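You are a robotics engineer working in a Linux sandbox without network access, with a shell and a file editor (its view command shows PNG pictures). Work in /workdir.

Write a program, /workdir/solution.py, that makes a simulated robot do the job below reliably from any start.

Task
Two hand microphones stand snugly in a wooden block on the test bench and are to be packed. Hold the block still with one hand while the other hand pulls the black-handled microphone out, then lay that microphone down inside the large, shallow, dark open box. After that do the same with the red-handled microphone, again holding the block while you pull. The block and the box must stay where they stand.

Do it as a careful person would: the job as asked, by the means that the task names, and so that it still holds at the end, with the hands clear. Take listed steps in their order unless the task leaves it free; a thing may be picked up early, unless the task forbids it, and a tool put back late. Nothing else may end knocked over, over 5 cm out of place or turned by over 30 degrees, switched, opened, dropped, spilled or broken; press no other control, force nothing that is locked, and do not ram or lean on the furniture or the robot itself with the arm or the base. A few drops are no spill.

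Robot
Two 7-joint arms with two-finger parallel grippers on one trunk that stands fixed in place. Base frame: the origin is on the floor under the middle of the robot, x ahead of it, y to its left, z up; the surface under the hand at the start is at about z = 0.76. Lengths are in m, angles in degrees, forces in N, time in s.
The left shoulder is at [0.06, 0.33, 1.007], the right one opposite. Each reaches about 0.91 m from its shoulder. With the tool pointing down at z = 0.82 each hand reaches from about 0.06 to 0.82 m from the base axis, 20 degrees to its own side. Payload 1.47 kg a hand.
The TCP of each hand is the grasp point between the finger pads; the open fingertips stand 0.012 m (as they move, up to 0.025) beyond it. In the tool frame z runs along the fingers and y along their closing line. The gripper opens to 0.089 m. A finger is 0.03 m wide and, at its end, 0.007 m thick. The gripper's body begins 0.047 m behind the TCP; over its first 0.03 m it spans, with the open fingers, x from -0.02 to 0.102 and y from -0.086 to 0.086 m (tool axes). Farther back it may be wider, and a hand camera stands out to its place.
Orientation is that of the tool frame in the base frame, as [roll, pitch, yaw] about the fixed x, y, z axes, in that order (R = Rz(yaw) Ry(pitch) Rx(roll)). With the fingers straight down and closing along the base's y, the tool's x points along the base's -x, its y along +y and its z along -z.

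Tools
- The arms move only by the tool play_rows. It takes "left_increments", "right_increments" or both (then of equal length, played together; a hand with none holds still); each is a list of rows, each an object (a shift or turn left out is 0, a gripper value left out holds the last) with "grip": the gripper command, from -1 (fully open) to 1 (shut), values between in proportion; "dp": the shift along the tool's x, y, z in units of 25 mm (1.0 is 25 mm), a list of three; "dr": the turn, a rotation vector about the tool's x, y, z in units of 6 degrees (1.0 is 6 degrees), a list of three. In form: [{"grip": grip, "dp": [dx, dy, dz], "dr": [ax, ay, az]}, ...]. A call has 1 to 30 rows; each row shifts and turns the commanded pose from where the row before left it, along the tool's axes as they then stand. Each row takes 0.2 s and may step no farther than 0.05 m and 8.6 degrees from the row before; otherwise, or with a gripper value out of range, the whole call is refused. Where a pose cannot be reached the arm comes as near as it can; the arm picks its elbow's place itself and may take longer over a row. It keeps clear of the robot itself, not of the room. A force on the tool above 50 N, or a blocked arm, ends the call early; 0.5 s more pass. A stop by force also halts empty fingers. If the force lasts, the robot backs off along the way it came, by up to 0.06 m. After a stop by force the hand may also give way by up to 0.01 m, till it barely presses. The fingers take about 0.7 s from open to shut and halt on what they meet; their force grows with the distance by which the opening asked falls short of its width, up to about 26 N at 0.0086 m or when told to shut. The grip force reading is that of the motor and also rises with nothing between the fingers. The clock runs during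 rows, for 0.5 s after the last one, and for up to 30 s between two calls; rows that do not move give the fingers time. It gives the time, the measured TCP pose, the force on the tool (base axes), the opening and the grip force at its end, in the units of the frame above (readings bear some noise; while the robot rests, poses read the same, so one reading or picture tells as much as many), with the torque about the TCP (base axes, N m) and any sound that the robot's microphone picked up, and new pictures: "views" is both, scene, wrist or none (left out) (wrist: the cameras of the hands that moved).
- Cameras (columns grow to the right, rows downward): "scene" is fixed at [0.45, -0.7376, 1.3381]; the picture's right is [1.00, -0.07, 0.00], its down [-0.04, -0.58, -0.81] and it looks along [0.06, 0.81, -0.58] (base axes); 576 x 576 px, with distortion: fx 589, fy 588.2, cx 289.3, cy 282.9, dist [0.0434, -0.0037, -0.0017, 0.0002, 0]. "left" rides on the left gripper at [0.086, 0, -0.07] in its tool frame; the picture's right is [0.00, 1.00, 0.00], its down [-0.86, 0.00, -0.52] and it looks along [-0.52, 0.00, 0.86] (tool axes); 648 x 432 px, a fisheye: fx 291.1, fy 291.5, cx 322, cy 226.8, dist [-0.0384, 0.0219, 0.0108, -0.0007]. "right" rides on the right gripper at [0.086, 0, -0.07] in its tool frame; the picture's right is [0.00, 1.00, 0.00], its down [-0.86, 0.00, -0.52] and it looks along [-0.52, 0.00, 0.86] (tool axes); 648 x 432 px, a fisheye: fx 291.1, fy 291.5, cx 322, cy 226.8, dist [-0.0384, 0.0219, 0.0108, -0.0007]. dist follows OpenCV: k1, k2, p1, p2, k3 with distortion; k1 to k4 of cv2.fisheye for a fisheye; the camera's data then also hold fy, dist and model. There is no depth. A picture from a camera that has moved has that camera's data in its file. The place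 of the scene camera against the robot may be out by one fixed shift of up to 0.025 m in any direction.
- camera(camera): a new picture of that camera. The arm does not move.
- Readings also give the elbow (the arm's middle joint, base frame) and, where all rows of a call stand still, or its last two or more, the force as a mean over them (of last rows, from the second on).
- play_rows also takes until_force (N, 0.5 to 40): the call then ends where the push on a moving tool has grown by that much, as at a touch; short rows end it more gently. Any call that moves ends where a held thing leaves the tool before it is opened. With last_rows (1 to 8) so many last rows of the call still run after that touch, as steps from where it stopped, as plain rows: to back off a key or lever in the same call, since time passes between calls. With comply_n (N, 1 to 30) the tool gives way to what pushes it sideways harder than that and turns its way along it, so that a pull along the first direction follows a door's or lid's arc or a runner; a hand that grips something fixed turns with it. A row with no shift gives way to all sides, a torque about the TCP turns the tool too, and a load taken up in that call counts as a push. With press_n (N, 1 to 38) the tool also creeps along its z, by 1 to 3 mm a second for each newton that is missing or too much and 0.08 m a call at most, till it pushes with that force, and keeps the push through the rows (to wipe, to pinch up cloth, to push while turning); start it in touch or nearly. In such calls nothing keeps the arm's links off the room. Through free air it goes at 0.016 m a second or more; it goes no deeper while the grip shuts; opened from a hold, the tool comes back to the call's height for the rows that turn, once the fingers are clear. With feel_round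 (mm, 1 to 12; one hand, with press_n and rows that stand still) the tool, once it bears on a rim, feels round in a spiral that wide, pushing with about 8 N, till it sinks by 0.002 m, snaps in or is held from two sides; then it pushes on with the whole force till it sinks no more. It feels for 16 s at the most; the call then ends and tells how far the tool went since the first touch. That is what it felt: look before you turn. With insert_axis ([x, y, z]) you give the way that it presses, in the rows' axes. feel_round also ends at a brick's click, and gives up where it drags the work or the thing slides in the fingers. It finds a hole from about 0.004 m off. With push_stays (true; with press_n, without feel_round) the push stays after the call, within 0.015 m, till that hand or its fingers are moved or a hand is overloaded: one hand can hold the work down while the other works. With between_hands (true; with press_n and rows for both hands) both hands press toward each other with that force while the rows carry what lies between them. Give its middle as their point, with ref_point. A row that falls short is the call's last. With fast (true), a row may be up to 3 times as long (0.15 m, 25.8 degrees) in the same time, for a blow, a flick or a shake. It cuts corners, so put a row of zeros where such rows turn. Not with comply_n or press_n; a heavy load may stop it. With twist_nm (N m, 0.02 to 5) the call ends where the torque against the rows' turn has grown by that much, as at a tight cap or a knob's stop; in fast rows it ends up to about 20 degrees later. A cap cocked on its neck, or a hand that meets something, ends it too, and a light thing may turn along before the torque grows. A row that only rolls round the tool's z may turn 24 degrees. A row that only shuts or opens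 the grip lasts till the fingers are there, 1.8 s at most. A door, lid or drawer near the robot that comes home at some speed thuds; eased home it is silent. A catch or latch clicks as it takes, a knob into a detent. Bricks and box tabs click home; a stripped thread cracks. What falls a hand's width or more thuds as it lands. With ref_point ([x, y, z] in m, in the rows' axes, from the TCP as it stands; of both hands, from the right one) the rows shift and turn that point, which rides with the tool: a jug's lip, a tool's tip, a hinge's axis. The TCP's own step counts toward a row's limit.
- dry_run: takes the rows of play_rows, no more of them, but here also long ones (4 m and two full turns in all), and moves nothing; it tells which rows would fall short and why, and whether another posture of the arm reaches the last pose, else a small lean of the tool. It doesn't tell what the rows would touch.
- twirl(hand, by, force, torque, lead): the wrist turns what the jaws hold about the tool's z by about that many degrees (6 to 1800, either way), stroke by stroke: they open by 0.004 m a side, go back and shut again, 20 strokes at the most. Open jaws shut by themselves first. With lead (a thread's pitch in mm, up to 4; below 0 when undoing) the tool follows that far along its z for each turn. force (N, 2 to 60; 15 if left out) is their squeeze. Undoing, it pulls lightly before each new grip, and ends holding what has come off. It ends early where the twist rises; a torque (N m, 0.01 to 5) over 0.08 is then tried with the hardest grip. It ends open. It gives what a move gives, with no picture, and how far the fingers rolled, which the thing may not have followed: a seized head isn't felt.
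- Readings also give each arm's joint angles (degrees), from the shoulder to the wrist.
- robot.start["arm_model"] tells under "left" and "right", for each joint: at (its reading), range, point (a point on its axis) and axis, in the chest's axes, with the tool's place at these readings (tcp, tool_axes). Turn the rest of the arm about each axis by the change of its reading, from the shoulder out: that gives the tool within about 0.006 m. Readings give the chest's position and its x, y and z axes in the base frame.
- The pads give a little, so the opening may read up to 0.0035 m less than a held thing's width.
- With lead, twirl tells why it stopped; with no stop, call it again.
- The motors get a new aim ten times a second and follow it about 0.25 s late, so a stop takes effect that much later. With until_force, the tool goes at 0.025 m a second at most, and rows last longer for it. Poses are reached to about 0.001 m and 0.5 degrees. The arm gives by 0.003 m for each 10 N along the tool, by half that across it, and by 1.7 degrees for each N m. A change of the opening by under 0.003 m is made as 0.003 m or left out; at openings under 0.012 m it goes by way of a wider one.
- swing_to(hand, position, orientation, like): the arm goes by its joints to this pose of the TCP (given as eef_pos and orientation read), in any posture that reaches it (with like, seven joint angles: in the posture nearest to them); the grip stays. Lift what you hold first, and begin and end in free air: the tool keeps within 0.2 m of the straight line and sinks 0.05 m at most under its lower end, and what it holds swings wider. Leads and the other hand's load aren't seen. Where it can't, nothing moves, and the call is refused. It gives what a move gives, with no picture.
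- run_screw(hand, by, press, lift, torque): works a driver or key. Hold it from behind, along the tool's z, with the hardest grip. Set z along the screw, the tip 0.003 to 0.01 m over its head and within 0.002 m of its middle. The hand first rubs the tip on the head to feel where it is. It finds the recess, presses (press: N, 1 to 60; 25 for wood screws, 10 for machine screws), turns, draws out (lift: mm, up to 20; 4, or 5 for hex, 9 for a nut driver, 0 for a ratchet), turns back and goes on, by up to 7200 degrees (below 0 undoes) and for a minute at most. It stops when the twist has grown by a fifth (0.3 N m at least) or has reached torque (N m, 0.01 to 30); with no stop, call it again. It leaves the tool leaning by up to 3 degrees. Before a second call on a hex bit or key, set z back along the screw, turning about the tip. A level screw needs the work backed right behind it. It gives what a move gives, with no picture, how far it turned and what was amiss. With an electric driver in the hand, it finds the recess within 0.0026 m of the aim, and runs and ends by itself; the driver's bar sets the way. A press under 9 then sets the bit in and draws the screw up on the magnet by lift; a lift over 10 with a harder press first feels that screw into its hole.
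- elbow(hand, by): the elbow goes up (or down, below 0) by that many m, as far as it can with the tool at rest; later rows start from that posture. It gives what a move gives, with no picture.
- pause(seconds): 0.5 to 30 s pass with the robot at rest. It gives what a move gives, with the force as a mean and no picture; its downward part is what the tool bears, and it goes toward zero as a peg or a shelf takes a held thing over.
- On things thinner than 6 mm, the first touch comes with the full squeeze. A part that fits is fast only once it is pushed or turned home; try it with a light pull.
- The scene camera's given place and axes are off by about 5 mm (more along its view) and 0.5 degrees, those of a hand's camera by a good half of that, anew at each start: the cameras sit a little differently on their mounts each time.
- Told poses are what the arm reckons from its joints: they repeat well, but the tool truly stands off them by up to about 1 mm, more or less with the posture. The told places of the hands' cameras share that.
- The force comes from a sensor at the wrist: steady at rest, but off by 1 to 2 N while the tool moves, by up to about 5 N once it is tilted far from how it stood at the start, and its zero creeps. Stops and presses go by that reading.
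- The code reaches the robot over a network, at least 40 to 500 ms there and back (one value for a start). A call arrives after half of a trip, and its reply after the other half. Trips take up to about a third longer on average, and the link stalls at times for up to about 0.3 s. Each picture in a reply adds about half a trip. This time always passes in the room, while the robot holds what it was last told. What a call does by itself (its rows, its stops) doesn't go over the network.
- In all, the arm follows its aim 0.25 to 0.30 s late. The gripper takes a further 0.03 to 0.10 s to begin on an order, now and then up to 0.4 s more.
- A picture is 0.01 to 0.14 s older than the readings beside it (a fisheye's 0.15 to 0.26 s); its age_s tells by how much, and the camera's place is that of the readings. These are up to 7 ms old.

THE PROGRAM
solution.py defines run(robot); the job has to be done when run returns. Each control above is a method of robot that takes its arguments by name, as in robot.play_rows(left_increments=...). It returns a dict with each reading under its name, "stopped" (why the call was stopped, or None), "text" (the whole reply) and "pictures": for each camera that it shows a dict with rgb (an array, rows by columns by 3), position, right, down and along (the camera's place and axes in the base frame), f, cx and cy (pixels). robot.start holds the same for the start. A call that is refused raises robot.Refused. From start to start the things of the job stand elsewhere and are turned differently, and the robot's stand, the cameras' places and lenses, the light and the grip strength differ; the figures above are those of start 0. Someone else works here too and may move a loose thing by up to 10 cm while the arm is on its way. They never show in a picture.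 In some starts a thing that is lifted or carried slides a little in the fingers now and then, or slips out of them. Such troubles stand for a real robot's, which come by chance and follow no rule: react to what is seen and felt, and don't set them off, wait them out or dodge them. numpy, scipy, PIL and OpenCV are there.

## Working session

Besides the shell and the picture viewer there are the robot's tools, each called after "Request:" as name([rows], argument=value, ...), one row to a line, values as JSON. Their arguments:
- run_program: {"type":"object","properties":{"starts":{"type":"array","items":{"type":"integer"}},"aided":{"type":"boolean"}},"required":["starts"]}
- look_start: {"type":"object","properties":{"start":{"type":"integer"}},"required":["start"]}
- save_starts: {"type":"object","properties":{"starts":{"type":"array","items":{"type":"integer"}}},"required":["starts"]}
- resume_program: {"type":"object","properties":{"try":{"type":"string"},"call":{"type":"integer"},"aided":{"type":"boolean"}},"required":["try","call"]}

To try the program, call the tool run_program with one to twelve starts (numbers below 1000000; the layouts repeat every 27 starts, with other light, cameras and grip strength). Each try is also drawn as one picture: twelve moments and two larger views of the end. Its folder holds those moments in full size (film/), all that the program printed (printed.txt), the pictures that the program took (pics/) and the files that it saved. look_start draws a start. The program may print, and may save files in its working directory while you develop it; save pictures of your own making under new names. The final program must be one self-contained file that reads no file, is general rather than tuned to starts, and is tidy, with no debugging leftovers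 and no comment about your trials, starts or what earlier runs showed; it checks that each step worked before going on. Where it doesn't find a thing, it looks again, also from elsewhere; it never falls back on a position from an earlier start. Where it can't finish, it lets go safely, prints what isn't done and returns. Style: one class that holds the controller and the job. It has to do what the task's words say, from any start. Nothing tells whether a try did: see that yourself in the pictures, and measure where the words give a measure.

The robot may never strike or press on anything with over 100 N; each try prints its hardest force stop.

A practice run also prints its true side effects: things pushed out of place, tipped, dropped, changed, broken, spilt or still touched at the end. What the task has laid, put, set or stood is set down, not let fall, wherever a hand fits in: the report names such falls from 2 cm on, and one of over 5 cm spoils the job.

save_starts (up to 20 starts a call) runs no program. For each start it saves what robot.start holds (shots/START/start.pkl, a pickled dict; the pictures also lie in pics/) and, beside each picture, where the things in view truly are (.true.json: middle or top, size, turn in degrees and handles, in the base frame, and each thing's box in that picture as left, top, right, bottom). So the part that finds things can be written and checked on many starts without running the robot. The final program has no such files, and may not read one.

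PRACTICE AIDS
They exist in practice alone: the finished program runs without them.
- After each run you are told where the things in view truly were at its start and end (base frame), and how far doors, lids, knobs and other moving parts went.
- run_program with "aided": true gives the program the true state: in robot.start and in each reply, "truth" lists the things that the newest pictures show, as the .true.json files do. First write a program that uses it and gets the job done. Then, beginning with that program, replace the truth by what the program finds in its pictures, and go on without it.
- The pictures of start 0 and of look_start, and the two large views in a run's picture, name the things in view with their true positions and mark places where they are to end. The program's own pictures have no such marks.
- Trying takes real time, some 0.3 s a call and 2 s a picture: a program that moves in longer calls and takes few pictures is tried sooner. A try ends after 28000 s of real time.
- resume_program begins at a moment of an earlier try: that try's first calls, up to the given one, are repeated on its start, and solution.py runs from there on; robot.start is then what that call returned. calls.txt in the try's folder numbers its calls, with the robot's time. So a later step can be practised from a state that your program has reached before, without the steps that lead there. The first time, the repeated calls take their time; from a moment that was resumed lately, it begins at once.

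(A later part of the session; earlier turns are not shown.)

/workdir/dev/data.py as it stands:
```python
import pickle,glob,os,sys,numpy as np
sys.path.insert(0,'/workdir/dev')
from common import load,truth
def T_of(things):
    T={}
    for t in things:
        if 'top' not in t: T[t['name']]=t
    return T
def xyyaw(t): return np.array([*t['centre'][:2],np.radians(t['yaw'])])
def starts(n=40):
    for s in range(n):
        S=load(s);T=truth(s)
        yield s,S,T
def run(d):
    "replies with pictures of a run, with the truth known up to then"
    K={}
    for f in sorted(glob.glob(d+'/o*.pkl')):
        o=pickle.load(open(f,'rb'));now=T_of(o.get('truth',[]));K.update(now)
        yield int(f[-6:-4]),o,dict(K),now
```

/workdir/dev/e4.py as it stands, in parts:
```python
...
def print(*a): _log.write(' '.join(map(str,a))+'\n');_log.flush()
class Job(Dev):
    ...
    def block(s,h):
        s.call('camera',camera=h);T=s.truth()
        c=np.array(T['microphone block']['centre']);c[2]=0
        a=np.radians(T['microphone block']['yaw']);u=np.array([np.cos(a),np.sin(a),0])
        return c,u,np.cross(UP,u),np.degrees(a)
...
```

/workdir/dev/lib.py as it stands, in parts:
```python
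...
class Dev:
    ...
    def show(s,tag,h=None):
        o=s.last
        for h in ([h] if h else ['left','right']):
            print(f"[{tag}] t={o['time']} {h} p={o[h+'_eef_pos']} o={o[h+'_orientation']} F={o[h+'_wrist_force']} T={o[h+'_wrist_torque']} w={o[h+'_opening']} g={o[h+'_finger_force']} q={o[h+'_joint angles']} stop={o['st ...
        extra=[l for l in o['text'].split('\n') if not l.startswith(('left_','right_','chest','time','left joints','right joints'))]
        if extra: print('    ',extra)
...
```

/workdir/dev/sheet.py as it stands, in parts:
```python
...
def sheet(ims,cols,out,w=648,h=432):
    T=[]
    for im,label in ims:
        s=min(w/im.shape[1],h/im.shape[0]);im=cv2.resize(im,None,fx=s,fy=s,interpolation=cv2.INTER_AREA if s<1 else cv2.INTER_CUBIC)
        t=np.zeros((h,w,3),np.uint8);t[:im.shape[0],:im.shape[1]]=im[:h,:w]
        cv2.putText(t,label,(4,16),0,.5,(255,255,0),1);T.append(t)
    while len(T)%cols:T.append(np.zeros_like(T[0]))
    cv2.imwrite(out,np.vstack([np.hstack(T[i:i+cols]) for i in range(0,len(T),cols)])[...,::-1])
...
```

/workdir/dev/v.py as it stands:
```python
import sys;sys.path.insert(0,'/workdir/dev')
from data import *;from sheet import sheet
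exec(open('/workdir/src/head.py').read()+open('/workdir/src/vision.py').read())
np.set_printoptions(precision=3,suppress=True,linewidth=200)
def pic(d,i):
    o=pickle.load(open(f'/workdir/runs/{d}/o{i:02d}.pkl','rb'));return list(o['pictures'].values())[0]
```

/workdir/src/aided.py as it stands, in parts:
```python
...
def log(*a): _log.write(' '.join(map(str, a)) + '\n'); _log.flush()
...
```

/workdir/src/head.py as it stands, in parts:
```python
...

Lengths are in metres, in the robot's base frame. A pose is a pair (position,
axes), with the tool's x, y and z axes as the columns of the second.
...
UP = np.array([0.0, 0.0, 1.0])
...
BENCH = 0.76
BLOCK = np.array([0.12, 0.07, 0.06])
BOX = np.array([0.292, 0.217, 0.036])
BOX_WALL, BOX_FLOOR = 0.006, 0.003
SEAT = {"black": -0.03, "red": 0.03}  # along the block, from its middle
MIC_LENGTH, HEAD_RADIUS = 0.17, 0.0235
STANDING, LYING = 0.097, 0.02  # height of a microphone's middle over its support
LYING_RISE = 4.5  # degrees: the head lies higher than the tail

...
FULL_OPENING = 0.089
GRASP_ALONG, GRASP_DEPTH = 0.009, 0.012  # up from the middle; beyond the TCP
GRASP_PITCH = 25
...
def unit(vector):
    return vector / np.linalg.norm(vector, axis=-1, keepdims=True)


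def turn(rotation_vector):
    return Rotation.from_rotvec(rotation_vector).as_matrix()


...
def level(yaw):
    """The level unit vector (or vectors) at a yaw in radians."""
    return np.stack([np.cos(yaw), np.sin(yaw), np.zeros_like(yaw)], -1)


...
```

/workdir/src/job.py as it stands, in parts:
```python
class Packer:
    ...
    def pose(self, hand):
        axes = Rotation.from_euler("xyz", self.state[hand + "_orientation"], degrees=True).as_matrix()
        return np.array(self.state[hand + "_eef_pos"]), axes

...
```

View /workdir/view/sheet.png

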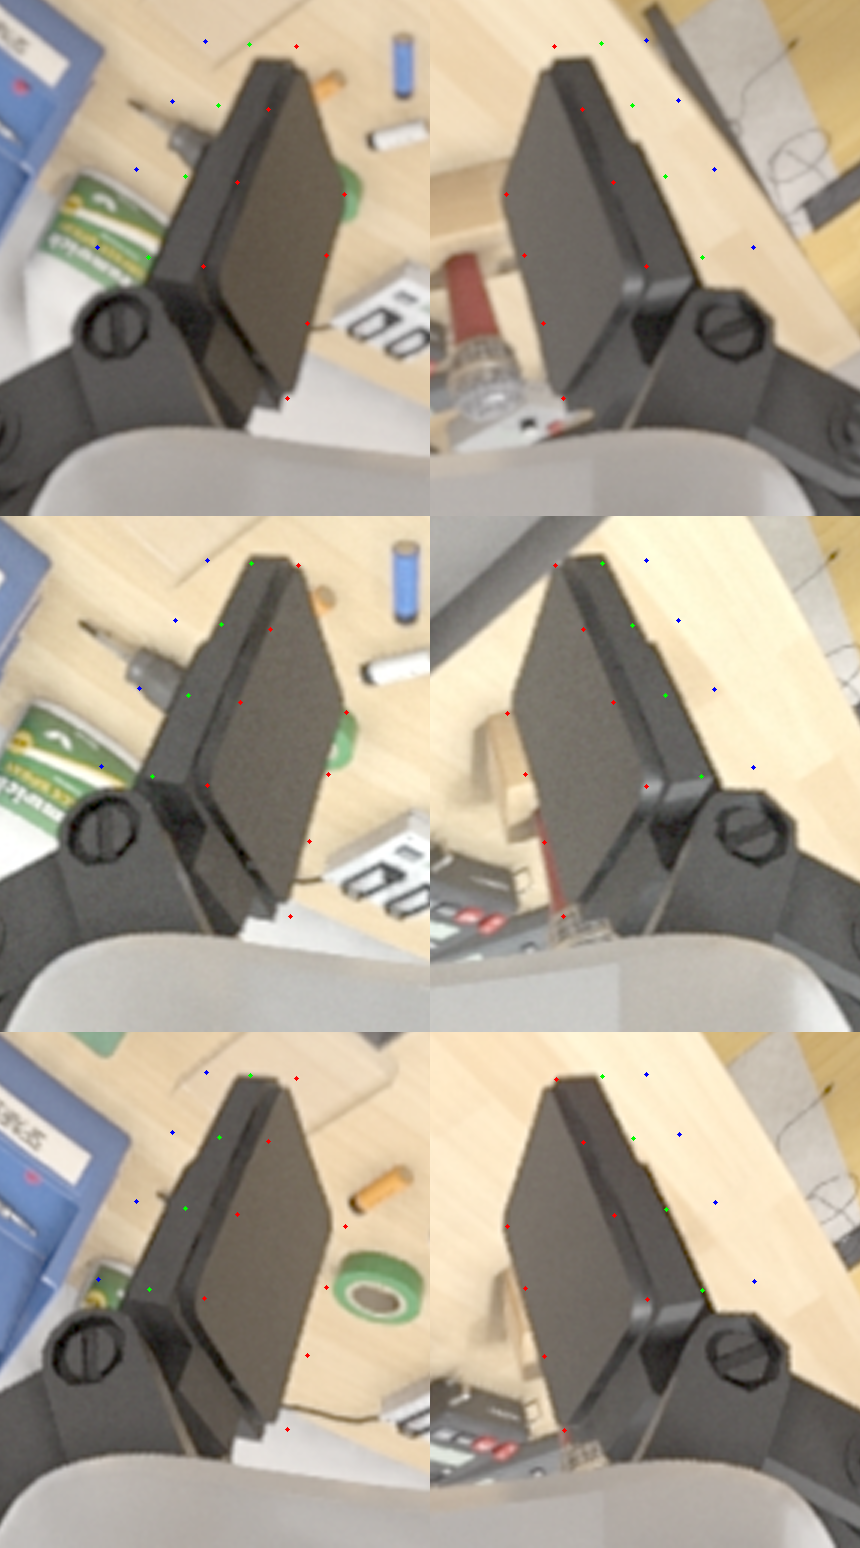

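```bash
cd /workdir; cat > src/vision.py <<'EOF'


def ramp(value, zero, one):
    return np.clip((value - zero) / (one - zero), 0, 1)


def blur(image, sigma):
    return cv2.GaussianBlur(image, (0, 0), sigma)


def lattice(*ranges):
    return np.stack(np.meshgrid(*ranges, indexing="ij"), -1).reshape(-1, len(ranges))


def project(view, points):
    """The pixels (column, row) at which a picture shows points."""
    x, y, z = np.moveaxis((points - view["position"]) @ view["axes"], -1, 0).astype(np.float32)
    k = [float(value) for value in view["dist"]]
    if view["model"] == "fisheye":
        r = np.hypot(x, y) + 1e-9
        angle = np.minimum(np.arctan2(r, z), 1.5)
        r2 = angle * angle
        scale = angle / r * (1 + r2 * (k[0] + r2 * (k[1] + r2 * (k[2] + r2 * k[3]))))
        a, b = x * scale, y * scale
    else:
        x, y = x / np.maximum(z, 1e-3), y / np.maximum(z, 1e-3)
        r2 = np.minimum(x * x + y * y, 1.5)
        scale = 1 + r2 * (k[0] + r2 * (k[1] + r2 * k[4]))
        a = x * scale + 2 * k[2] * x * y + k[3] * (r2 + 2 * x * x)
        b = y * scale + 2 * k[3] * x * y + k[2] * (r2 + 2 * y * y)
    return np.stack([view["f"] * a + view["cx"], view["fy"] * b + view["cy"]], -1)


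def sample(image, pixels):
    """A map's values at pixels; NaN outside the picture."""
    flat = pixels.reshape(-1, 2).astype(np.float32)
    padded = np.resize(flat, (len(flat) // 1024 + 1, 1024, 2))
    values = cv2.remap(image, padded, None, cv2.INTER_LINEAR, borderValue=np.nan)
    return values.ravel()[:len(flat)].reshape(pixels.shape[:-1])


def share(view, look, points):
    """How much of each set of points (the last but one axis) has that look; unseen points have none."""
    return np.nan_to_num(sample(view[look], project(view, points))).mean(-1)


def make_view(picture):
    """A picture's camera, with maps of how its pixels look.

    Red, black, wood, grey and mesh run from 0 to 1, for searching. Redness,
    darkness and paleness step by 1 or more at a thing's edge, for fitting.
    """
    view = {key: picture[key] for key in ("model", "dist", "f", "fy", "cx", "cy")}
    view["position"] = np.array(picture["position"], float)
    view["axes"] = np.column_stack([picture["right"], picture["down"], picture["along"]])
    rgb = blur(picture["rgb"].astype(np.float32), 0.7)
    light, logs = rgb.mean(2), np.log(rgb + 4)
    redder, yellower = logs[..., 0] - logs[..., 1], logs[..., 1] - logs[..., 2]
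    redness, warmth = redder - 0.5 * np.abs(yellower), redder + yellower
    red = ramp(redness, 0.22, 0.42)
    plain = ramp(blur(np.abs(redder) + np.abs(yellower), 1), 0.34, 0.2)
    grain = np.log(picture["rgb"].mean(2).astype(np.float32) + 25)
    speckle = np.sqrt(np.abs(cv2.cornerMinEigenVal(blur(grain, 0.8), 9)))
    maps = {"red": red, "black": ramp(light, 75, 40) * (1 - red),
            "wood": ramp(warmth, 0.16, 0.3) * ramp(light, 35, 60) * (1 - red),
            "grey": plain * ramp(light, 190, 150), "mesh": plain * ramp(speckle, 0.015, 0.045),
            "redness": 4 * redness, "darkness": -3 * np.log(light + 10), "paleness": -4 * warmth}
    rows, columns = np.indices(light.shape)
    blind = np.hypot(columns - view["cx"], rows - view["cy"]) > 1.11 * view["f"]
    view.update({name: np.where(blind, np.nan, image).astype(np.float32) for name, image in maps.items()})
    return view


def mic_at(spot, standing):
    """The middle and the axis (towards the head) of microphones at spots (x, y, yaw)."""
    middle = spot * [1, 1, 0] + (BENCH + (STANDING if standing else LYING + BOX_FLOOR)) * UP
    rise = np.radians(90 if standing else LYING_RISE)
    return middle, np.cos(rise) * level(spot[..., 2]) + np.sin(rise) * UP


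def seat_of(block, colour):
    return block + SEAT[colour] * level(block[..., 2])


def handle_radius(along):
    return np.interp(along, [-0.085, -0.065, 0.03], [0.0105, 0.011, 0.017])


def mic_likeness(view, spots, colour, standing):
    """How well a picture bears out a microphone at each spot: up to 1."""
    middle, axis = (part[:, None] for part in mic_at(spots, standing))
    along = np.linspace(-0.028, 0.0, 3)[:, None] if standing else np.linspace(-0.07, 0.01, 4)[:, None]
    head = middle + 0.057 * axis
    ray = unit(head - view["position"])
    side = unit(np.cross(axis, ray))
    spine, flank = middle + along * axis, (handle_radius(along) + 0.009) * side
    handle = share(view, colour, spine) - 0.25 * (share(view, colour, spine + flank) + share(view, colour, spine - flank))
    angles = np.radians([-110, -55, 0, 55, 110, 180])[:, None]
    spokes = np.cos(angles) * np.cross(ray, side) + np.sin(angles) * side
    mesh = share(view, "mesh", head + 0.014 * spokes) - 0.5 * share(view, "mesh", head + 0.036 * spokes[:, :5])
    return 0.5 * np.minimum(handle, mesh) + 0.25 * (handle + mesh)


def box_likeness(view, spots):
    """How well a picture bears out the box at each spot: grey within, wood around."""
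    inner = lattice([-0.125, -0.06, 0, 0.06, 0.125], [-0.088, 0, 0.088])
    outer = np.vstack([lattice([-0.11, 0, 0.11], [-0.135, 0.135]), lattice([-0.172, 0.172], [-0.07, 0.07])])
    along = level(spots[:, None, 2])
    middle = spots[:, None] * [1, 1, 0] + (BENCH + BOX[2] / 2) * UP
    inner, outer = (middle + part[:, :1] * along + part[:, 1:] * np.cross(UP, along) for part in (inner, outer))
    within = share(view, "grey", inner) - share(view, "wood", inner)
    return 0.5 * (within + share(view, "wood", outer) - 0.5 * share(view, "grey", outer))


def line_edge(view, a, b, inside, count=10):
    """Points along a straight edge, and for each the way out from the inside as the camera sees it."""
    points = np.linspace(a, b, count + 2)[1:-1]
    outward = unit(np.cross(b - a, points - view["position"]))
    return points, outward * np.sign((outward * (points - inside)).sum(1, keepdims=True))


def cuboid_edges(view, spot, size):
    """The seen edges of a cuboid on the bench, each with whether it is part of the outline."""
    axes, middle = turn(spot[2] * UP), np.array([*spot[:2], BENCH + size[2] / 2])
    eye, edges = (view["position"] - middle) @ axes, []
    for i, j, k in ((0, 1, 2), (1, 2, 0), (2, 0, 1)):
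        for s, t in lattice([-1, 1], [-1, 1]):
            faces = int(s * eye[j] > size[j] / 2) + int(t * eye[k] > size[k] / 2)
            centre = middle + (s * size[j] * axes[:, j] + t * size[k] * axes[:, k]) / 2
            half = size[i] * axes[:, i] / 2
            if faces:
                edges.append((*line_edge(view, centre - half, centre + half, middle, 3 + int(100 * size[i])), faces == 1))
    return edges


def mic_edges(view, spot, colour, standing):
    """A microphone's outline, as (points, ways out, map that steps down there)."""
    middle, axis = mic_at(spot, standing)
    ray = unit(middle + 0.057 * axis - view["position"])
    side = unit(np.cross(axis, ray))
    along = np.tile(np.linspace(-0.035 if standing else -0.075, 0.025, 14), 2)[:, None]
    sides = np.repeat([side, -side], 14, 0)
    angles = np.radians(np.linspace(-125, 125, 26))[:, None]
    spokes = np.cos(angles) * np.cross(ray, side) + np.sin(angles) * side
    head = middle + np.where(np.cos(angles) > 0, HEAD_BALLS[1], HEAD_BALLS[0]) * axis + HEAD_RADIUS * spokes
    return [(middle + along * axis + handle_radius(along) * sides, sides, "redness" if colour == "red" else "darkness"),
            (head, spokes, "paleness" if standing else "mesh")]


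def block_edges(view, block, colours):
    """The seen edges of the block and of the microphones that stand in it."""
    edges = [(points, outward, None) for points, outward, _ in cuboid_edges(view, block, BLOCK - 0.001)]
    balls = []
    for colour in colours:
        edges += mic_edges(view, seat_of(block, colour), colour, True)
        middle, axis = mic_at(seat_of(block, colour), True)
        balls += [(middle + along * axis, HEAD_RADIUS) for along in HEAD_BALLS]
        balls += [(middle + along * axis, handle_radius(along)) for along in np.linspace(-0.03, 0.02, 6)]
    seen = []
    for points, outward, look in edges:
        rays, keep = unit(points - view["position"]), np.ones(len(points), bool)
        for centre, radius in balls:
            gap = np.linalg.norm(np.cross(rays, centre - view["position"]), axis=1)
            keep &= (gap > radius - 0.002) | (((centre - points) * rays).sum(1) > 0)
        seen.append((points[keep], outward[keep], look))
    return seen


def box_edges(view, box):
    return [(points, outward, "paleness") for points, outward, outline in cuboid_edges(view, box, BOX) if outline]


def finger_edges(view, pose, opening):
    edges = []
    for side in (-1, 1):
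        corners = pose[0] + (FINGER_OUTLINE + [0, opening / 2, 0]) * [1, side, 1] @ pose[1].T
        edges += [(*line_edge(view, a, b, corners.mean(0)), "darkness") for a, b in zip(corners, corners[1:])]
    return edges


def fit(views, edges_in, pivot, span):
    """The shift (x, y, z) and the turn about a pivot, within a span, that lay edges best on the pictures.

    Also gives how strongly the edges show there, from 0 to 1.
    """
    best, edges = np.zeros(4), [(view, *edge) for view in views for edge in edges_in(view) if len(edge[0])]
    for scale, width in ((1, 3), (0.3, 2), (0.08, 1.5)):
        moves = best + lattice(*[np.linspace(-s, s, 13) * scale if s else [0] for s in span])
        turns, shifts = turn(moves[:, 3:] * UP).transpose(0, 2, 1), moves[:, None, :3]
        scores, count = 0, 0
        for view, points, outward, look in edges:
            way_out = width * unit(project(view, points + 0.001 * outward) - project(view, points))
            pixels, image = project(view, (points - pivot) @ turns + pivot + shifts), view[look or "darkness"]
            step = sample(image, pixels - way_out) - sample(image, pixels + way_out)
            count = count + np.isfinite(step).sum(1)
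            step = np.nan_to_num(step if look else np.abs(step))
            scores = scores + (step / (1 + np.abs(step))).sum(1)
        best = moves[np.argmax(scores)]
    return best, scores.max() / max(count[np.argmax(scores)], 30)


def fit_spot(views, edges_at, spot, span, angle, pivot=None):
    """A thing's spot (x, y, yaw) near a first guess, and how strongly its edges show."""
    for scale in (1, 0.25):
        about = (spot if pivot is None else pivot(spot)) * [1, 1, 0]
        spans = scale * np.array([span, span, 0, np.radians(angle)])
        move, strength = fit(views, lambda view: edges_at(view, spot), about, spans)
        spot = turn(move[3] * UP) @ (spot - about) + about + [move[0], move[1], move[3]]
    return spot, strength
EOF
python3 - <<'EOF'
s=open('/workdir/src/head.py').read()
s=s.replace("MIC_LENGTH, HEAD_RADIUS = 0.17, 0.0235\n","MIC_LENGTH, HEAD_RADIUS = 0.17, 0.023\nHEAD_BALLS = (0.05, 0.062)  # the head spans two balls, this far up from the middle\n")
s=s.replace("GRASP_ALONG,","""FINGER_OUTLINE = np.array([  # as its camera sees it, from the pad's face
    [-0.015, 0.0, -0.02], [-0.015, 0.0, 0.011], [0.015, 0.0, 0.011], [0.015, 0.007, 0.012], [0.015, 0.007, -0.004]])
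GRASP_ALONG,""",1)
open('/workdir/src/head.py','w').write(s)
EOF
cat >> dev/v.py <<'EOF'
def pose_of(o,h): return np.array(o[h+'_eef_pos']),Rotation.from_euler('xyz',o[h+'_orientation'],degrees=True).as_matrix()
def calib(S,h):
    v=make_view(S['pictures'][h]);P=pose_of(S,h)
    m,q=fit([v],lambda v:finger_edges(v,P,S[h+'_opening']),P[0],[.008,.008,.008,0])
    return -m[:3]@v['axes'],q
def cview(p,off):
    v=make_view(p);v['position']=v['position']+v['axes']@off;return v
def draw(rgb,v,edges,z=2):
    im=cv2.resize((255*(rgb/255.)**.7).astype(np.uint8),None,fx=z,fy=z,interpolation=cv2.INTER_CUBIC)
    for pts,out,look in edges:
        for uv in project(v,pts): cv2.circle(im,tuple(np.round(uv*z+(z-1)/2).astype(int)),1,(0,255,0) if look else (0,255,255),-1)
    return im
EOF
python3 - <<'EOF'
import sys,time;sys.path.insert(0,'/workdir/dev')
from v import *
A=[];t=time.time()
for s,S,T in starts():
    for h in('left','right'):
        o,q=calib(S,h);A.append([*o*1000,q])
A=np.array(A);print(time.time()-t,A.mean(0),A.std(0),A.min(0),A.max(0))
for h in(0,1):print(A[h::2].mean(0))
EOF
```

```text
5.412637233734131 [0.198 0.    0.974 0.707] [1.561 1.664 2.856 0.032] [-3.386 -3.129 -5.329  0.613] [3.283 3.824 8.065 0.778]
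[0.142 0.112 1.136 0.691]
[ 0.254 -0.111  0.812  0.724]
```

```bash
cd /workdir; cat > dev/t_fit.py <<'EOF'
from v import *
import time
rng=np.random.default_rng(0);E={};ims=[]
for d in sorted(glob.glob('/workdir/runs/008_*')):
    R=list(run(d));S=R[0][1];off={h:calib(S,h)[0] for h in('left','right')}
    by={i:(o,K) for i,o,K,now in R}
    for grp in ((1,2),(3,4),(5,),(9,10),(11,12),(13,)):
        if grp[-1] not in by or 'check_block' not in by[grp[-1]][0]['who']: continue
        o,K=by[grp[-1]];b=xyyaw(K['microphone block']);cols=o['standing']
        for cal in (0,1):
            views=[cview(p,off[c]*cal) for i in grp for c,p in by[i][0]['pictures'].items()]
            piv=lambda s:np.mean([seat_of(s,c) for c in cols],0)
            g=b+rng.uniform(-1,1,3)*[.008,.008,.15];t=time.time()
            s,q=fit_spot(views,lambda v,s:block_edges(v,s,cols),g,.015,20,piv)
            e=(s-b);u=level(b[2]);E.setdefault((grp,cal),[]).append([e[:2]@u[:2]*1000,e[:2]@np.cross(UP,u)[:2]*1000,np.degrees(e[2]),q,time.time()-t])
        if d.endswith('54') :
            for i,v in zip(grp,views): ims.append((draw(list(by[i][0]['pictures'].values())[0]['rgb'],v,block_edges(v,s,cols))[100:740,330:1000],str(i)))
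for k,v in E.items():
    v=np.array(v);print(k,len(v),'mean',v.mean(0),'sd',v.std(0)[:4],'max',np.abs(v).max(0)[:3],'minq',v[:,3].min().round(2))
sheet([ims[i] for i in(0,1,2,4,7,9)],3,'/workdir/view/sheet.png',670,640)
EOF
python3 dev/t_fit.py
```

```text
((1, 2), 0) 12 mean [-1.233  1.357 -0.595  0.272  0.28 ] sd [2.692 2.411 1.892 0.018] max [5.357 6.618 5.734] minq 0.23
((1, 2), 1) 12 mean [-0.424  0.344  0.136  0.288  0.285] sd [1.1   1.048 0.782 0.023] max [3.106 2.831 1.645] minq 0.24
((3, 4), 0) 12 mean [-1.781  1.215 -0.025  0.278  0.279] sd [2.009 1.956 2.409 0.021] max [5.211 5.235 5.102] minq 0.24
((3, 4), 1) 12 mean [-0.763  0.257  0.13   0.299  0.278] sd [0.891 0.699 1.265 0.02 ] max [1.855 1.296 2.968] minq 0.27
((5,), 0) 12 mean [-0.513  0.624 -0.415  0.293  0.157] sd [2.185 2.616 1.097 0.027] max [3.695 5.69  1.651] minq 0.25
((5,), 1) 12 mean [-0.219 -0.259 -0.986  0.3    0.152] sd [0.898 1.81  1.487 0.023] max [1.699 5.447 3.94 ] minq 0.26
((9, 10), 0) 10 mean [-0.787  2.869 -0.541  0.314  0.22 ] sd [2.088 1.697 0.571 0.021] max [3.191 6.54  1.653] minq 0.28
((9, 10), 1) 10 mean [-0.315  1.356 -0.349  0.326  0.214] sd [1.092 0.773 0.42  0.02 ] max [1.85  3.101 0.983] minq 0.29
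((11, 12), 0) 10 mean [-1.268  1.363 -1.153  0.31   0.214] sd [2.112 0.964 1.01  0.024] max [3.714 2.501 2.281] minq 0.26
((11, 12), 1) 10 mean [-0.424  0.71  -0.812  0.319  0.214] sd [1.128 0.71  0.746 0.02 ] max [1.892 2.141 2.134] minq 0.29
((13,), 0) 10 mean [-0.87   0.132  0.012  0.295  0.109] sd [1.827 2.774 0.735 0.016] max [3.062 5.661 1.543] minq 0.26
((13,), 1) 10 mean [-0.015 -0.597 -0.01   0.301  0.113] sd [0.778 0.811 0.46  0.009] max [1.463 2.232 0.713] minq 0.28
```

View /workdir/view/sheet.png

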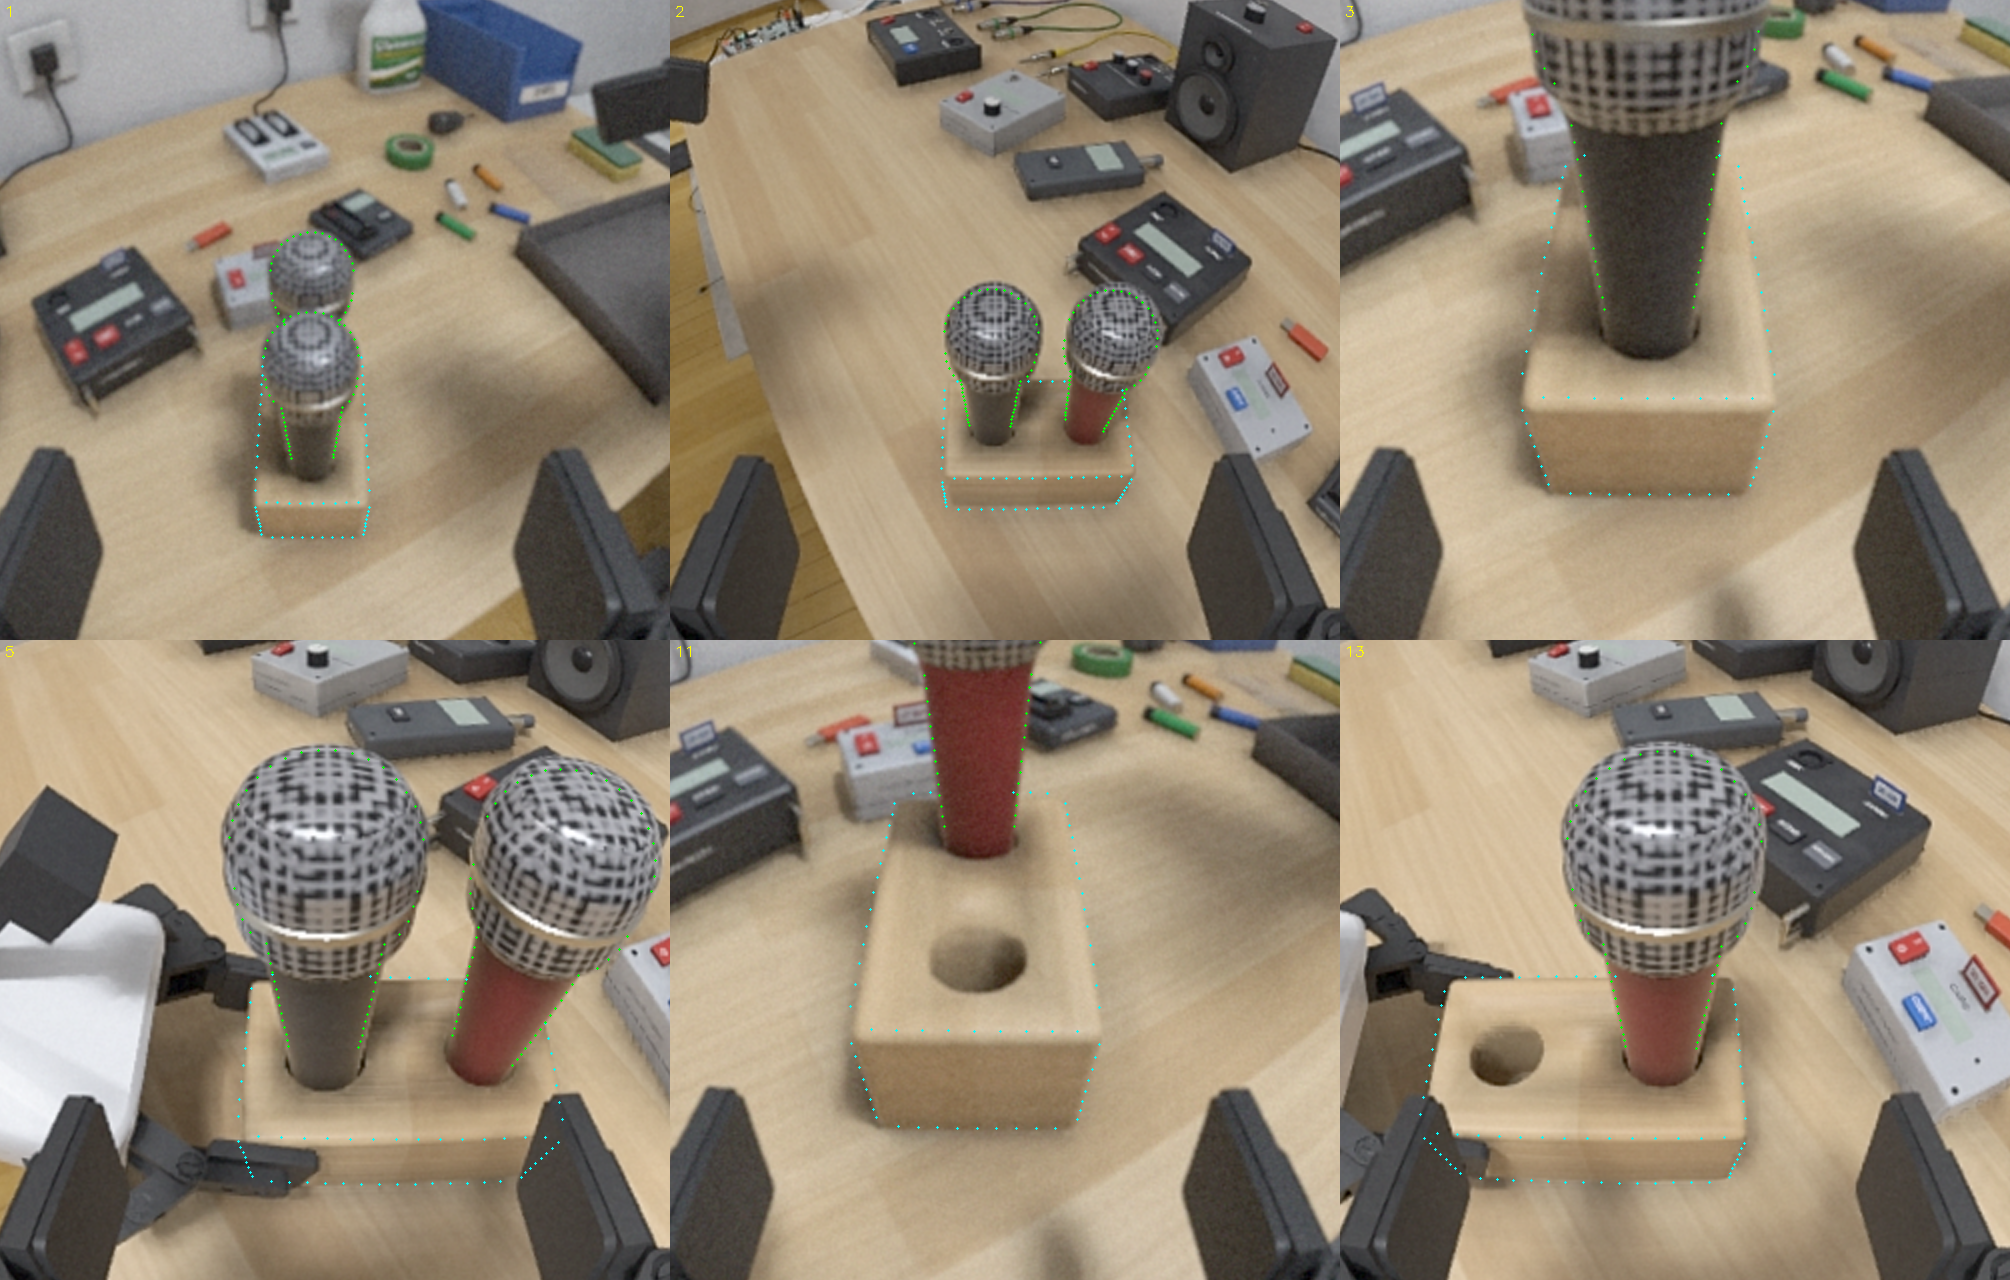

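```bash
cd /workdir; cat > dev/t_dim.py <<'EOF'
from v import *
import v as V
data=[]
for d in sorted(glob.glob('/workdir/runs/008_*'))[::2]:
    R=list(run(d));S=R[0][1];off={h:calib(S,h)[0] for h in('left','right')}
    by={i:(o,K) for i,o,K,now in R}
    for grp in ((3,4),(5,),(13,)):
        if grp[-1] not in by or 'check_block' not in by[grp[-1]][0]['who']: continue
        o,K=by[grp[-1]]
        data.append(([cview(p,off[c]) for i in grp for c,p in by[i][0]['pictures'].items()],xyyaw(K['microphone block']),o['standing']))
P=dict(R=.023,b0=.05,b1=.062,r0=.011,r1=.017)
def ev(P):
    V.HEAD_RADIUS=P['R'];V.HEAD_BALLS=(P['b0'],P['b1']);V.handle_radius=lambda a:np.interp(a,[-.085,-.065,.03],[.0105,P['r0'],P['r1']])
    Q=[];E=[]
    for views,b,cols in data:
        m,q=fit(views,lambda v:block_edges(v,b,cols),b*[1,1,0],[.005,.005,0,.05]);Q.append(q);E.append(m*[1000,1000,0,57])
    return np.mean(Q),np.mean(E,0),np.std(E,0)
best=ev(P);print(P,best)
for it in range(2):
  for k,st in (('R',.0005),('b1',.001),('b0',.002),('r0',.0005),('r1',.0005)):
    for sg in(1,-1):
        ok=False
        while True:
            P2=dict(P);P2[k]=round(P2[k]+sg*st,5);r=ev(P2)
            if r[0]>best[0]:P,best,ok=P2,r,True
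            else:break
        if ok:break
  print(P,best)
EOF
python3 dev/t_dim.py
```

```text
{'R': 0.023, 'b0': 0.05, 'b1': 0.062, 'r0': 0.011, 'r1': 0.017} (np.float64(0.29830101077860693), array([ 0.072,  0.269,  0.   , -0.254]), array([0.913, 0.977, 0.   , 1.489]))
{'R': 0.024, 'b0': 0.05, 'b1': 0.063, 'r0': 0.009, 'r1': 0.017} (np.float64(0.32860064066387096), array([-0.289,  0.316,  0.   , -0.044]), array([0.962, 1.156, 0.   , 1.096]))
{'R': 0.024, 'b0': 0.046, 'b1': 0.063, 'r0': 0.009, 'r1': 0.017} (np.float64(0.32945622507183947), array([-0.176,  0.288,  0.   ,  0.089]), array([1.006, 1.12 , 0.   , 1.157]))
```

```bash
cd /workdir; sed -i 's/MIC_LENGTH, HEAD_RADIUS = 0.17, 0.023/MIC_LENGTH, HEAD_RADIUS = 0.17, 0.024/; s/HEAD_BALLS = (0.05, 0.062)/HEAD_BALLS = (0.049, 0.063)/' src/head.py; sed -i 's/np.interp(along, \[-0.085, -0.065, 0.03\], \[0.0105, 0.011, 0.017\])/np.interp(along, [-0.06, 0.03], [0.0105, 0.017])/' src/vision.py
cat > dev/t_coarse.py <<'EOF'
from v import *
import time
G=lattice(np.arange(.25,1.1,.006),np.arange(-.7,.7,.006),[0.])
def search(views,cols):
    L=lambda spots,c:np.array([mic_likeness(v,spots,c,True) for v in views])
    red=L(G,'red').sum(0)
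    if len(cols)==1:
        i=red.argmax();far=np.linalg.norm(G-G[i],axis=1)>.04
        j=np.where(far,red,-9).argmax()
        return G[i],L(G[i:i+1],'red').max(),L(G[j:j+1],'red').max()
    top=np.argsort(-red)[:400];yaws=np.radians(np.arange(0,360,6))
    B=(G[top,None]+np.outer(yaws,UP)-SEAT['red']*level(yaws)).reshape(-1,3)
    sc=np.repeat(red[top],len(yaws))+L(seat_of(B,'black'),'black').sum(0)
    i=sc.argmax();far=np.linalg.norm((B-B[i])[:,:2],axis=1)>.04;j=np.where(far,sc,-9).argmax()
    f=lambda i:np.mean([L(seat_of(B[i:i+1],c),c).max() for c in cols])
    return B[i],f(i),f(j) if far.any() else 0
E={}
def add(k,name,views,cols,b):
    t=time.time();s,q,q2=search(views,cols)
    e=s-(b if len(cols)==2 else seat_of(b,'red'));ey=np.degrees((e[2]+np.pi)%(2*np.pi)-np.pi) if len(cols)==2 else 0
    E.setdefault(k,[]).append([np.linalg.norm(e[:2])*1000,abs(ey),q,q2,time.time()-t])
    if np.linalg.norm(e[:2])>.045 or abs(ey)>25:print('BAD',k,name,s,b,q,q2)
for s,S,T in starts(): add('scene',s,[make_view(S['pictures']['scene'])],['black','red'],xyyaw(T['microphone block']))
for d in sorted(glob.glob('/workdir/runs/008_*')):
    R=list(run(d));S=R[0][1];off={h:calib(S,h)[0] for h in('left','right')}
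    by={i:(o,K) for i,o,K,now in R}
    add('scene',d,[make_view(S['pictures']['scene'])],['black','red'],xyyaw(R[0][2]['microphone block']))
    for grp in ((1,2),(3,4),(5,),(9,10),(11,12),(13,)):
        if grp[-1] not in by or 'check_block' not in by[grp[-1]][0]['who']: continue
        o,K=by[grp[-1]]
        add(grp,d,[cview(p,off[c]) for i in grp for c,p in by[i][0]['pictures'].items()],o['standing'],xyyaw(K['microphone block']))
for k,v in E.items():
    v=np.array(v);print(k,len(v),'med',np.median(v,0),'max',v.max(0)[:4],'minq',np.sort(v[:,2])[:3])
EOF
python3 dev/t_coarse.py
```

```text
scene 52 med [21.668  3.     0.941  0.645  0.071] max [34.592 15.     1.     0.775] minq [0.874 0.885 0.887]
(1, 2) 12 med [3.663 3.    0.895 0.544 0.149] max [7.424 9.    0.943 0.676] minq [0.864 0.872 0.875]
(3, 4) 12 med [4.558 3.    0.915 0.681 0.149] max [9.016 9.    0.946 0.847] minq [0.851 0.866 0.871]
(5,) 12 med [5.453 3.    0.916 0.68  0.078] max [10.436 15.     0.961  0.715] minq [0.833 0.841 0.859]
(9, 10) 10 med [4.096 0.    0.945 0.504 0.089] max [4.844 0.    1.    0.665] minq [0.904 0.927 0.94 ]
(11, 12) 10 med [4.096 0.    0.946 0.815 0.087] max [9.394 0.    1.    0.979] minq [0.89  0.906 0.912]
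(13,) 10 med [8.279 0.    0.927 0.401 0.046] max [9.623 0.    0.971 0.454] minq [0.88  0.9   0.914]
```

```bash
cd /workdir; cat > dev/t_box.py <<'EOF'
from v import *
import time
G=lattice(np.arange(.2,1.0,.02),np.arange(-.6,.6,.02),np.radians(np.arange(0,180,10)))
E={};ims=[]
def add(k,name,views,b,fitv,rgb):
    t=time.time();L=np.array([box_likeness(v,G) for v in views]);sc=L.sum(0);i=sc.argmax()
    j=np.where(np.linalg.norm((G-G[i])[:,:2],axis=1)>.1,sc,-9).argmax()
    s,q=fit_spot(fitv,box_edges,G[i],.04,12)
    er=lambda s:[np.linalg.norm((s-b)[:2])*1000,abs(np.degrees((s[2]-b[2]+np.pi/2)%np.pi-np.pi/2))]
    E.setdefault(k,[]).append([*er(G[i]),*er(s),L[:,i].max(),L[:,j].max(),q,time.time()-t])
    if er(s)[0]>10 or er(s)[1]>4:print('BAD',k,name,s,b,np.array(E[k][-1]));ims.append((draw(rgb,fitv[0],box_edges(fitv[0],s),1),str(name)[-8:]))
def start(name,S,b):
    off={h:calib(S,h)[0] for h in('left','right')};off['scene']=np.zeros(3)
    V={c:cview(p,off[c]) for c,p in S['pictures'].items()}
    add('start',name,list(V.values()),b,[V['right'],V['left']],S['pictures']['right']['rgb']);return off
for s,S,T in starts(): start(s,S,xyyaw(T['flat gift box']))
for d in sorted(glob.glob('/workdir/runs/008_*')):
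    R=list(run(d));b=xyyaw(R[0][2]['flat gift box']);off=start(d,R[0][1],b)
    by={i:(o,K) for i,o,K,now in R}
    for grp in ((6,7),(14,15),(6,),(14,),(8,),(16,)):
        if grp[-1] not in by or 'lay' not in by[grp[-1]][0]['who']: continue
        P=[(c,p) for i in grp for c,p in by[i][0]['pictures'].items()];V=[cview(p,off[c]) for c,p in P]
        add(grp,d,V,b,V[:1],P[0][1]['rgb'])
for k,v in E.items():
    v=np.array(v);print(k,len(v),'med',np.median(v,0),'\n    max',v.max(0)[:6],'min',v.min(0)[4:7])
if ims: sheet(ims[:9],3,'/workdir/view/sheet.png')
EOF
python3 dev/t_box.py
```

```text
BAD (6,) /workdir/runs/008_start54 [ 0.43  -0.225  0.741] [ 0.466 -0.19  -2.409] [56.356  8.    50.116  0.47   0.57   0.485  0.152  0.248]
BAD (14,) /workdir/runs/008_start56 [ 0.545 -0.162  1.943] [ 0.567 -0.102  0.733] [69.376 58.    63.977 69.31   0.713  0.558  0.104  0.222]
BAD (6, 7) /workdir/runs/008_start57 [ 0.503 -0.22   1.016] [ 0.545 -0.15   0.908] [39.051  2.    81.285  6.19   0.843  0.624  0.145  0.352]
BAD (6,) /workdir/runs/008_start57 [ 0.503 -0.22   1.016] [ 0.545 -0.15   0.908] [39.051  2.    81.285  6.19   0.66   0.577  0.145  0.217]
BAD (8,) /workdir/runs/008_start57 [ 0.553 -0.143  0.887] [ 0.545 -0.15   0.908] [39.051  2.    10.529  1.15   0.825  0.528  0.329  0.21 ]
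BAD (14, 15) /workdir/runs/008_start61 [ 0.466 -0.097  0.788] [ 0.479 -0.085  0.768] [15.033  6.    17.611  1.13   0.837  0.567  0.355  0.326]
BAD (14,) /workdir/runs/008_start61 [ 0.466 -0.097  0.788] [ 0.479 -0.085  0.768] [15.033  6.    17.611  1.13   0.637  0.553  0.355  0.245]
BAD (14, 15) /workdir/runs/008_start67 [ 0.589 -0.033  0.872] [ 0.586 -0.045  0.89 ] [16.155  1.    12.253  1.05   0.866  0.453  0.21   0.345]
BAD (14,) /workdir/runs/008_start67 [ 0.555 -0.075  0.887] [ 0.586 -0.045  0.89 ] [35.511  1.    43.585  0.18   0.591  0.568  0.139  0.238]
BAD (16,) /workdir/runs/008_start67 [ 0.59  -0.036  0.858] [ 0.586 -0.045  0.89 ] [35.511  1.    10.059  1.82   0.82   0.519  0.32   0.245]
BAD (6, 7) /workdir/runs/008_start71 [ 0.372 -0.33   0.64 ] [ 0.403 -0.31  -2.496] [10.44   3.    36.667  0.32   0.695  0.614  0.165  0.402]
BAD (14, 15) /workdir/runs/008_start71 [ 0.393 -0.315  0.635] [ 0.403 -0.31  -2.496] [10.44   3.    10.748  0.62   0.682  0.489  0.152  0.335]
BAD (6,) /workdir/runs/008_start71 [ 0.372 -0.33   0.64 ] [ 0.403 -0.31  -2.496] [44.147  7.    36.667  0.32   0.559  0.438  0.165  0.243]
BAD (14,) /workdir/runs/008_start71 [ 0.393 -0.315  0.635] [ 0.403 -0.31  -2.496] [37.802  3.    10.748  0.62   0.571  0.444  0.152  0.197]
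BAD (8,) /workdir/runs/008_start71 [ 0.383 -0.324  0.652] [ 0.403 -0.31  -2.496] [44.147  7.    24.444  0.38   0.546  0.438  0.166  0.197]
BAD (16,) /workdir/runs/008_start71 [ 0.413 -0.3    0.644] [ 0.403 -0.31  -2.496] [37.802  3.    14.402  0.08   0.6    0.483  0.169  0.189]
BAD (14, 15) /workdir/runs/008_start77 [ 0.439 -0.1    0.956] [ 0.463 -0.067 -2.147] [33.136  3.    40.226  2.24   0.917  0.595  0.212  0.371]
BAD (14,) /workdir/runs/008_start77 [ 0.439 -0.1    0.956] [ 0.463 -0.067 -2.147] [40.224  3.    40.226  2.24   0.596  0.595  0.212  0.25 ]
BAD (8,) /workdir/runs/008_start78 [ 0.529 -0.167  0.646] [ 0.538 -0.16  -2.531] [29.732  5.    11.4    2.03   0.863  0.563  0.288  0.227]
BAD (6, 7) /workdir/runs/008_start80 [ 0.409 -0.117  2.306] [ 0.446 -0.158  2.339] [31.623  4.    55.262  1.85   0.889  0.537  0.133  0.328]
BAD (6,) /workdir/runs/008_start80 [ 0.409 -0.117  2.307] [ 0.446 -0.158  2.339] [46.043  4.    55.306  1.83   0.622  0.553  0.133  0.21 ]
start 52 med [10.975  2.     3.07   0.465  0.997  0.525  0.325  0.561] 
    max [26.42   7.     7.309  2.88   1.     0.744] min [0.76 0.45 0.2 ]
(6, 7) 12 med [29.193  3.5    6.178  0.535  0.777  0.614  0.256  0.346] 
    max [39.051  9.    81.285  6.19   0.955  0.642] min [0.627 0.534 0.133]
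(14, 15) 10 med [23.375  3.     9.069  1.095  0.743  0.539  0.242  0.338] 
    max [46.615  8.    40.226  3.67   0.917  0.6  ] min [0.602 0.411 0.152]
(6,) 12 med [32.326  4.     6.213  0.595  0.653  0.567  0.216  0.217] 
    max [56.356  8.    81.285  6.19   0.737  0.706] min [0.559 0.438 0.133]
(14,) 10 med [38.75   3.5   10.108  1.205  0.643  0.561  0.234  0.228] 
    max [69.376 58.    63.977 69.31   0.768  0.638] min [0.571 0.444 0.104]
(8,) 12 med [30.677  3.     6.105  0.37   0.786  0.516  0.389  0.221] 
    max [44.147  7.    24.444  2.03   0.9    0.634] min [0.546 0.438 0.166]
(16,) 10 med [32.876  3.     6.752  0.205  0.799  0.517  0.377  0.219] 
    max [46.043  4.    14.402  1.82   0.899  0.564] min [0.6   0.48  0.169]
```

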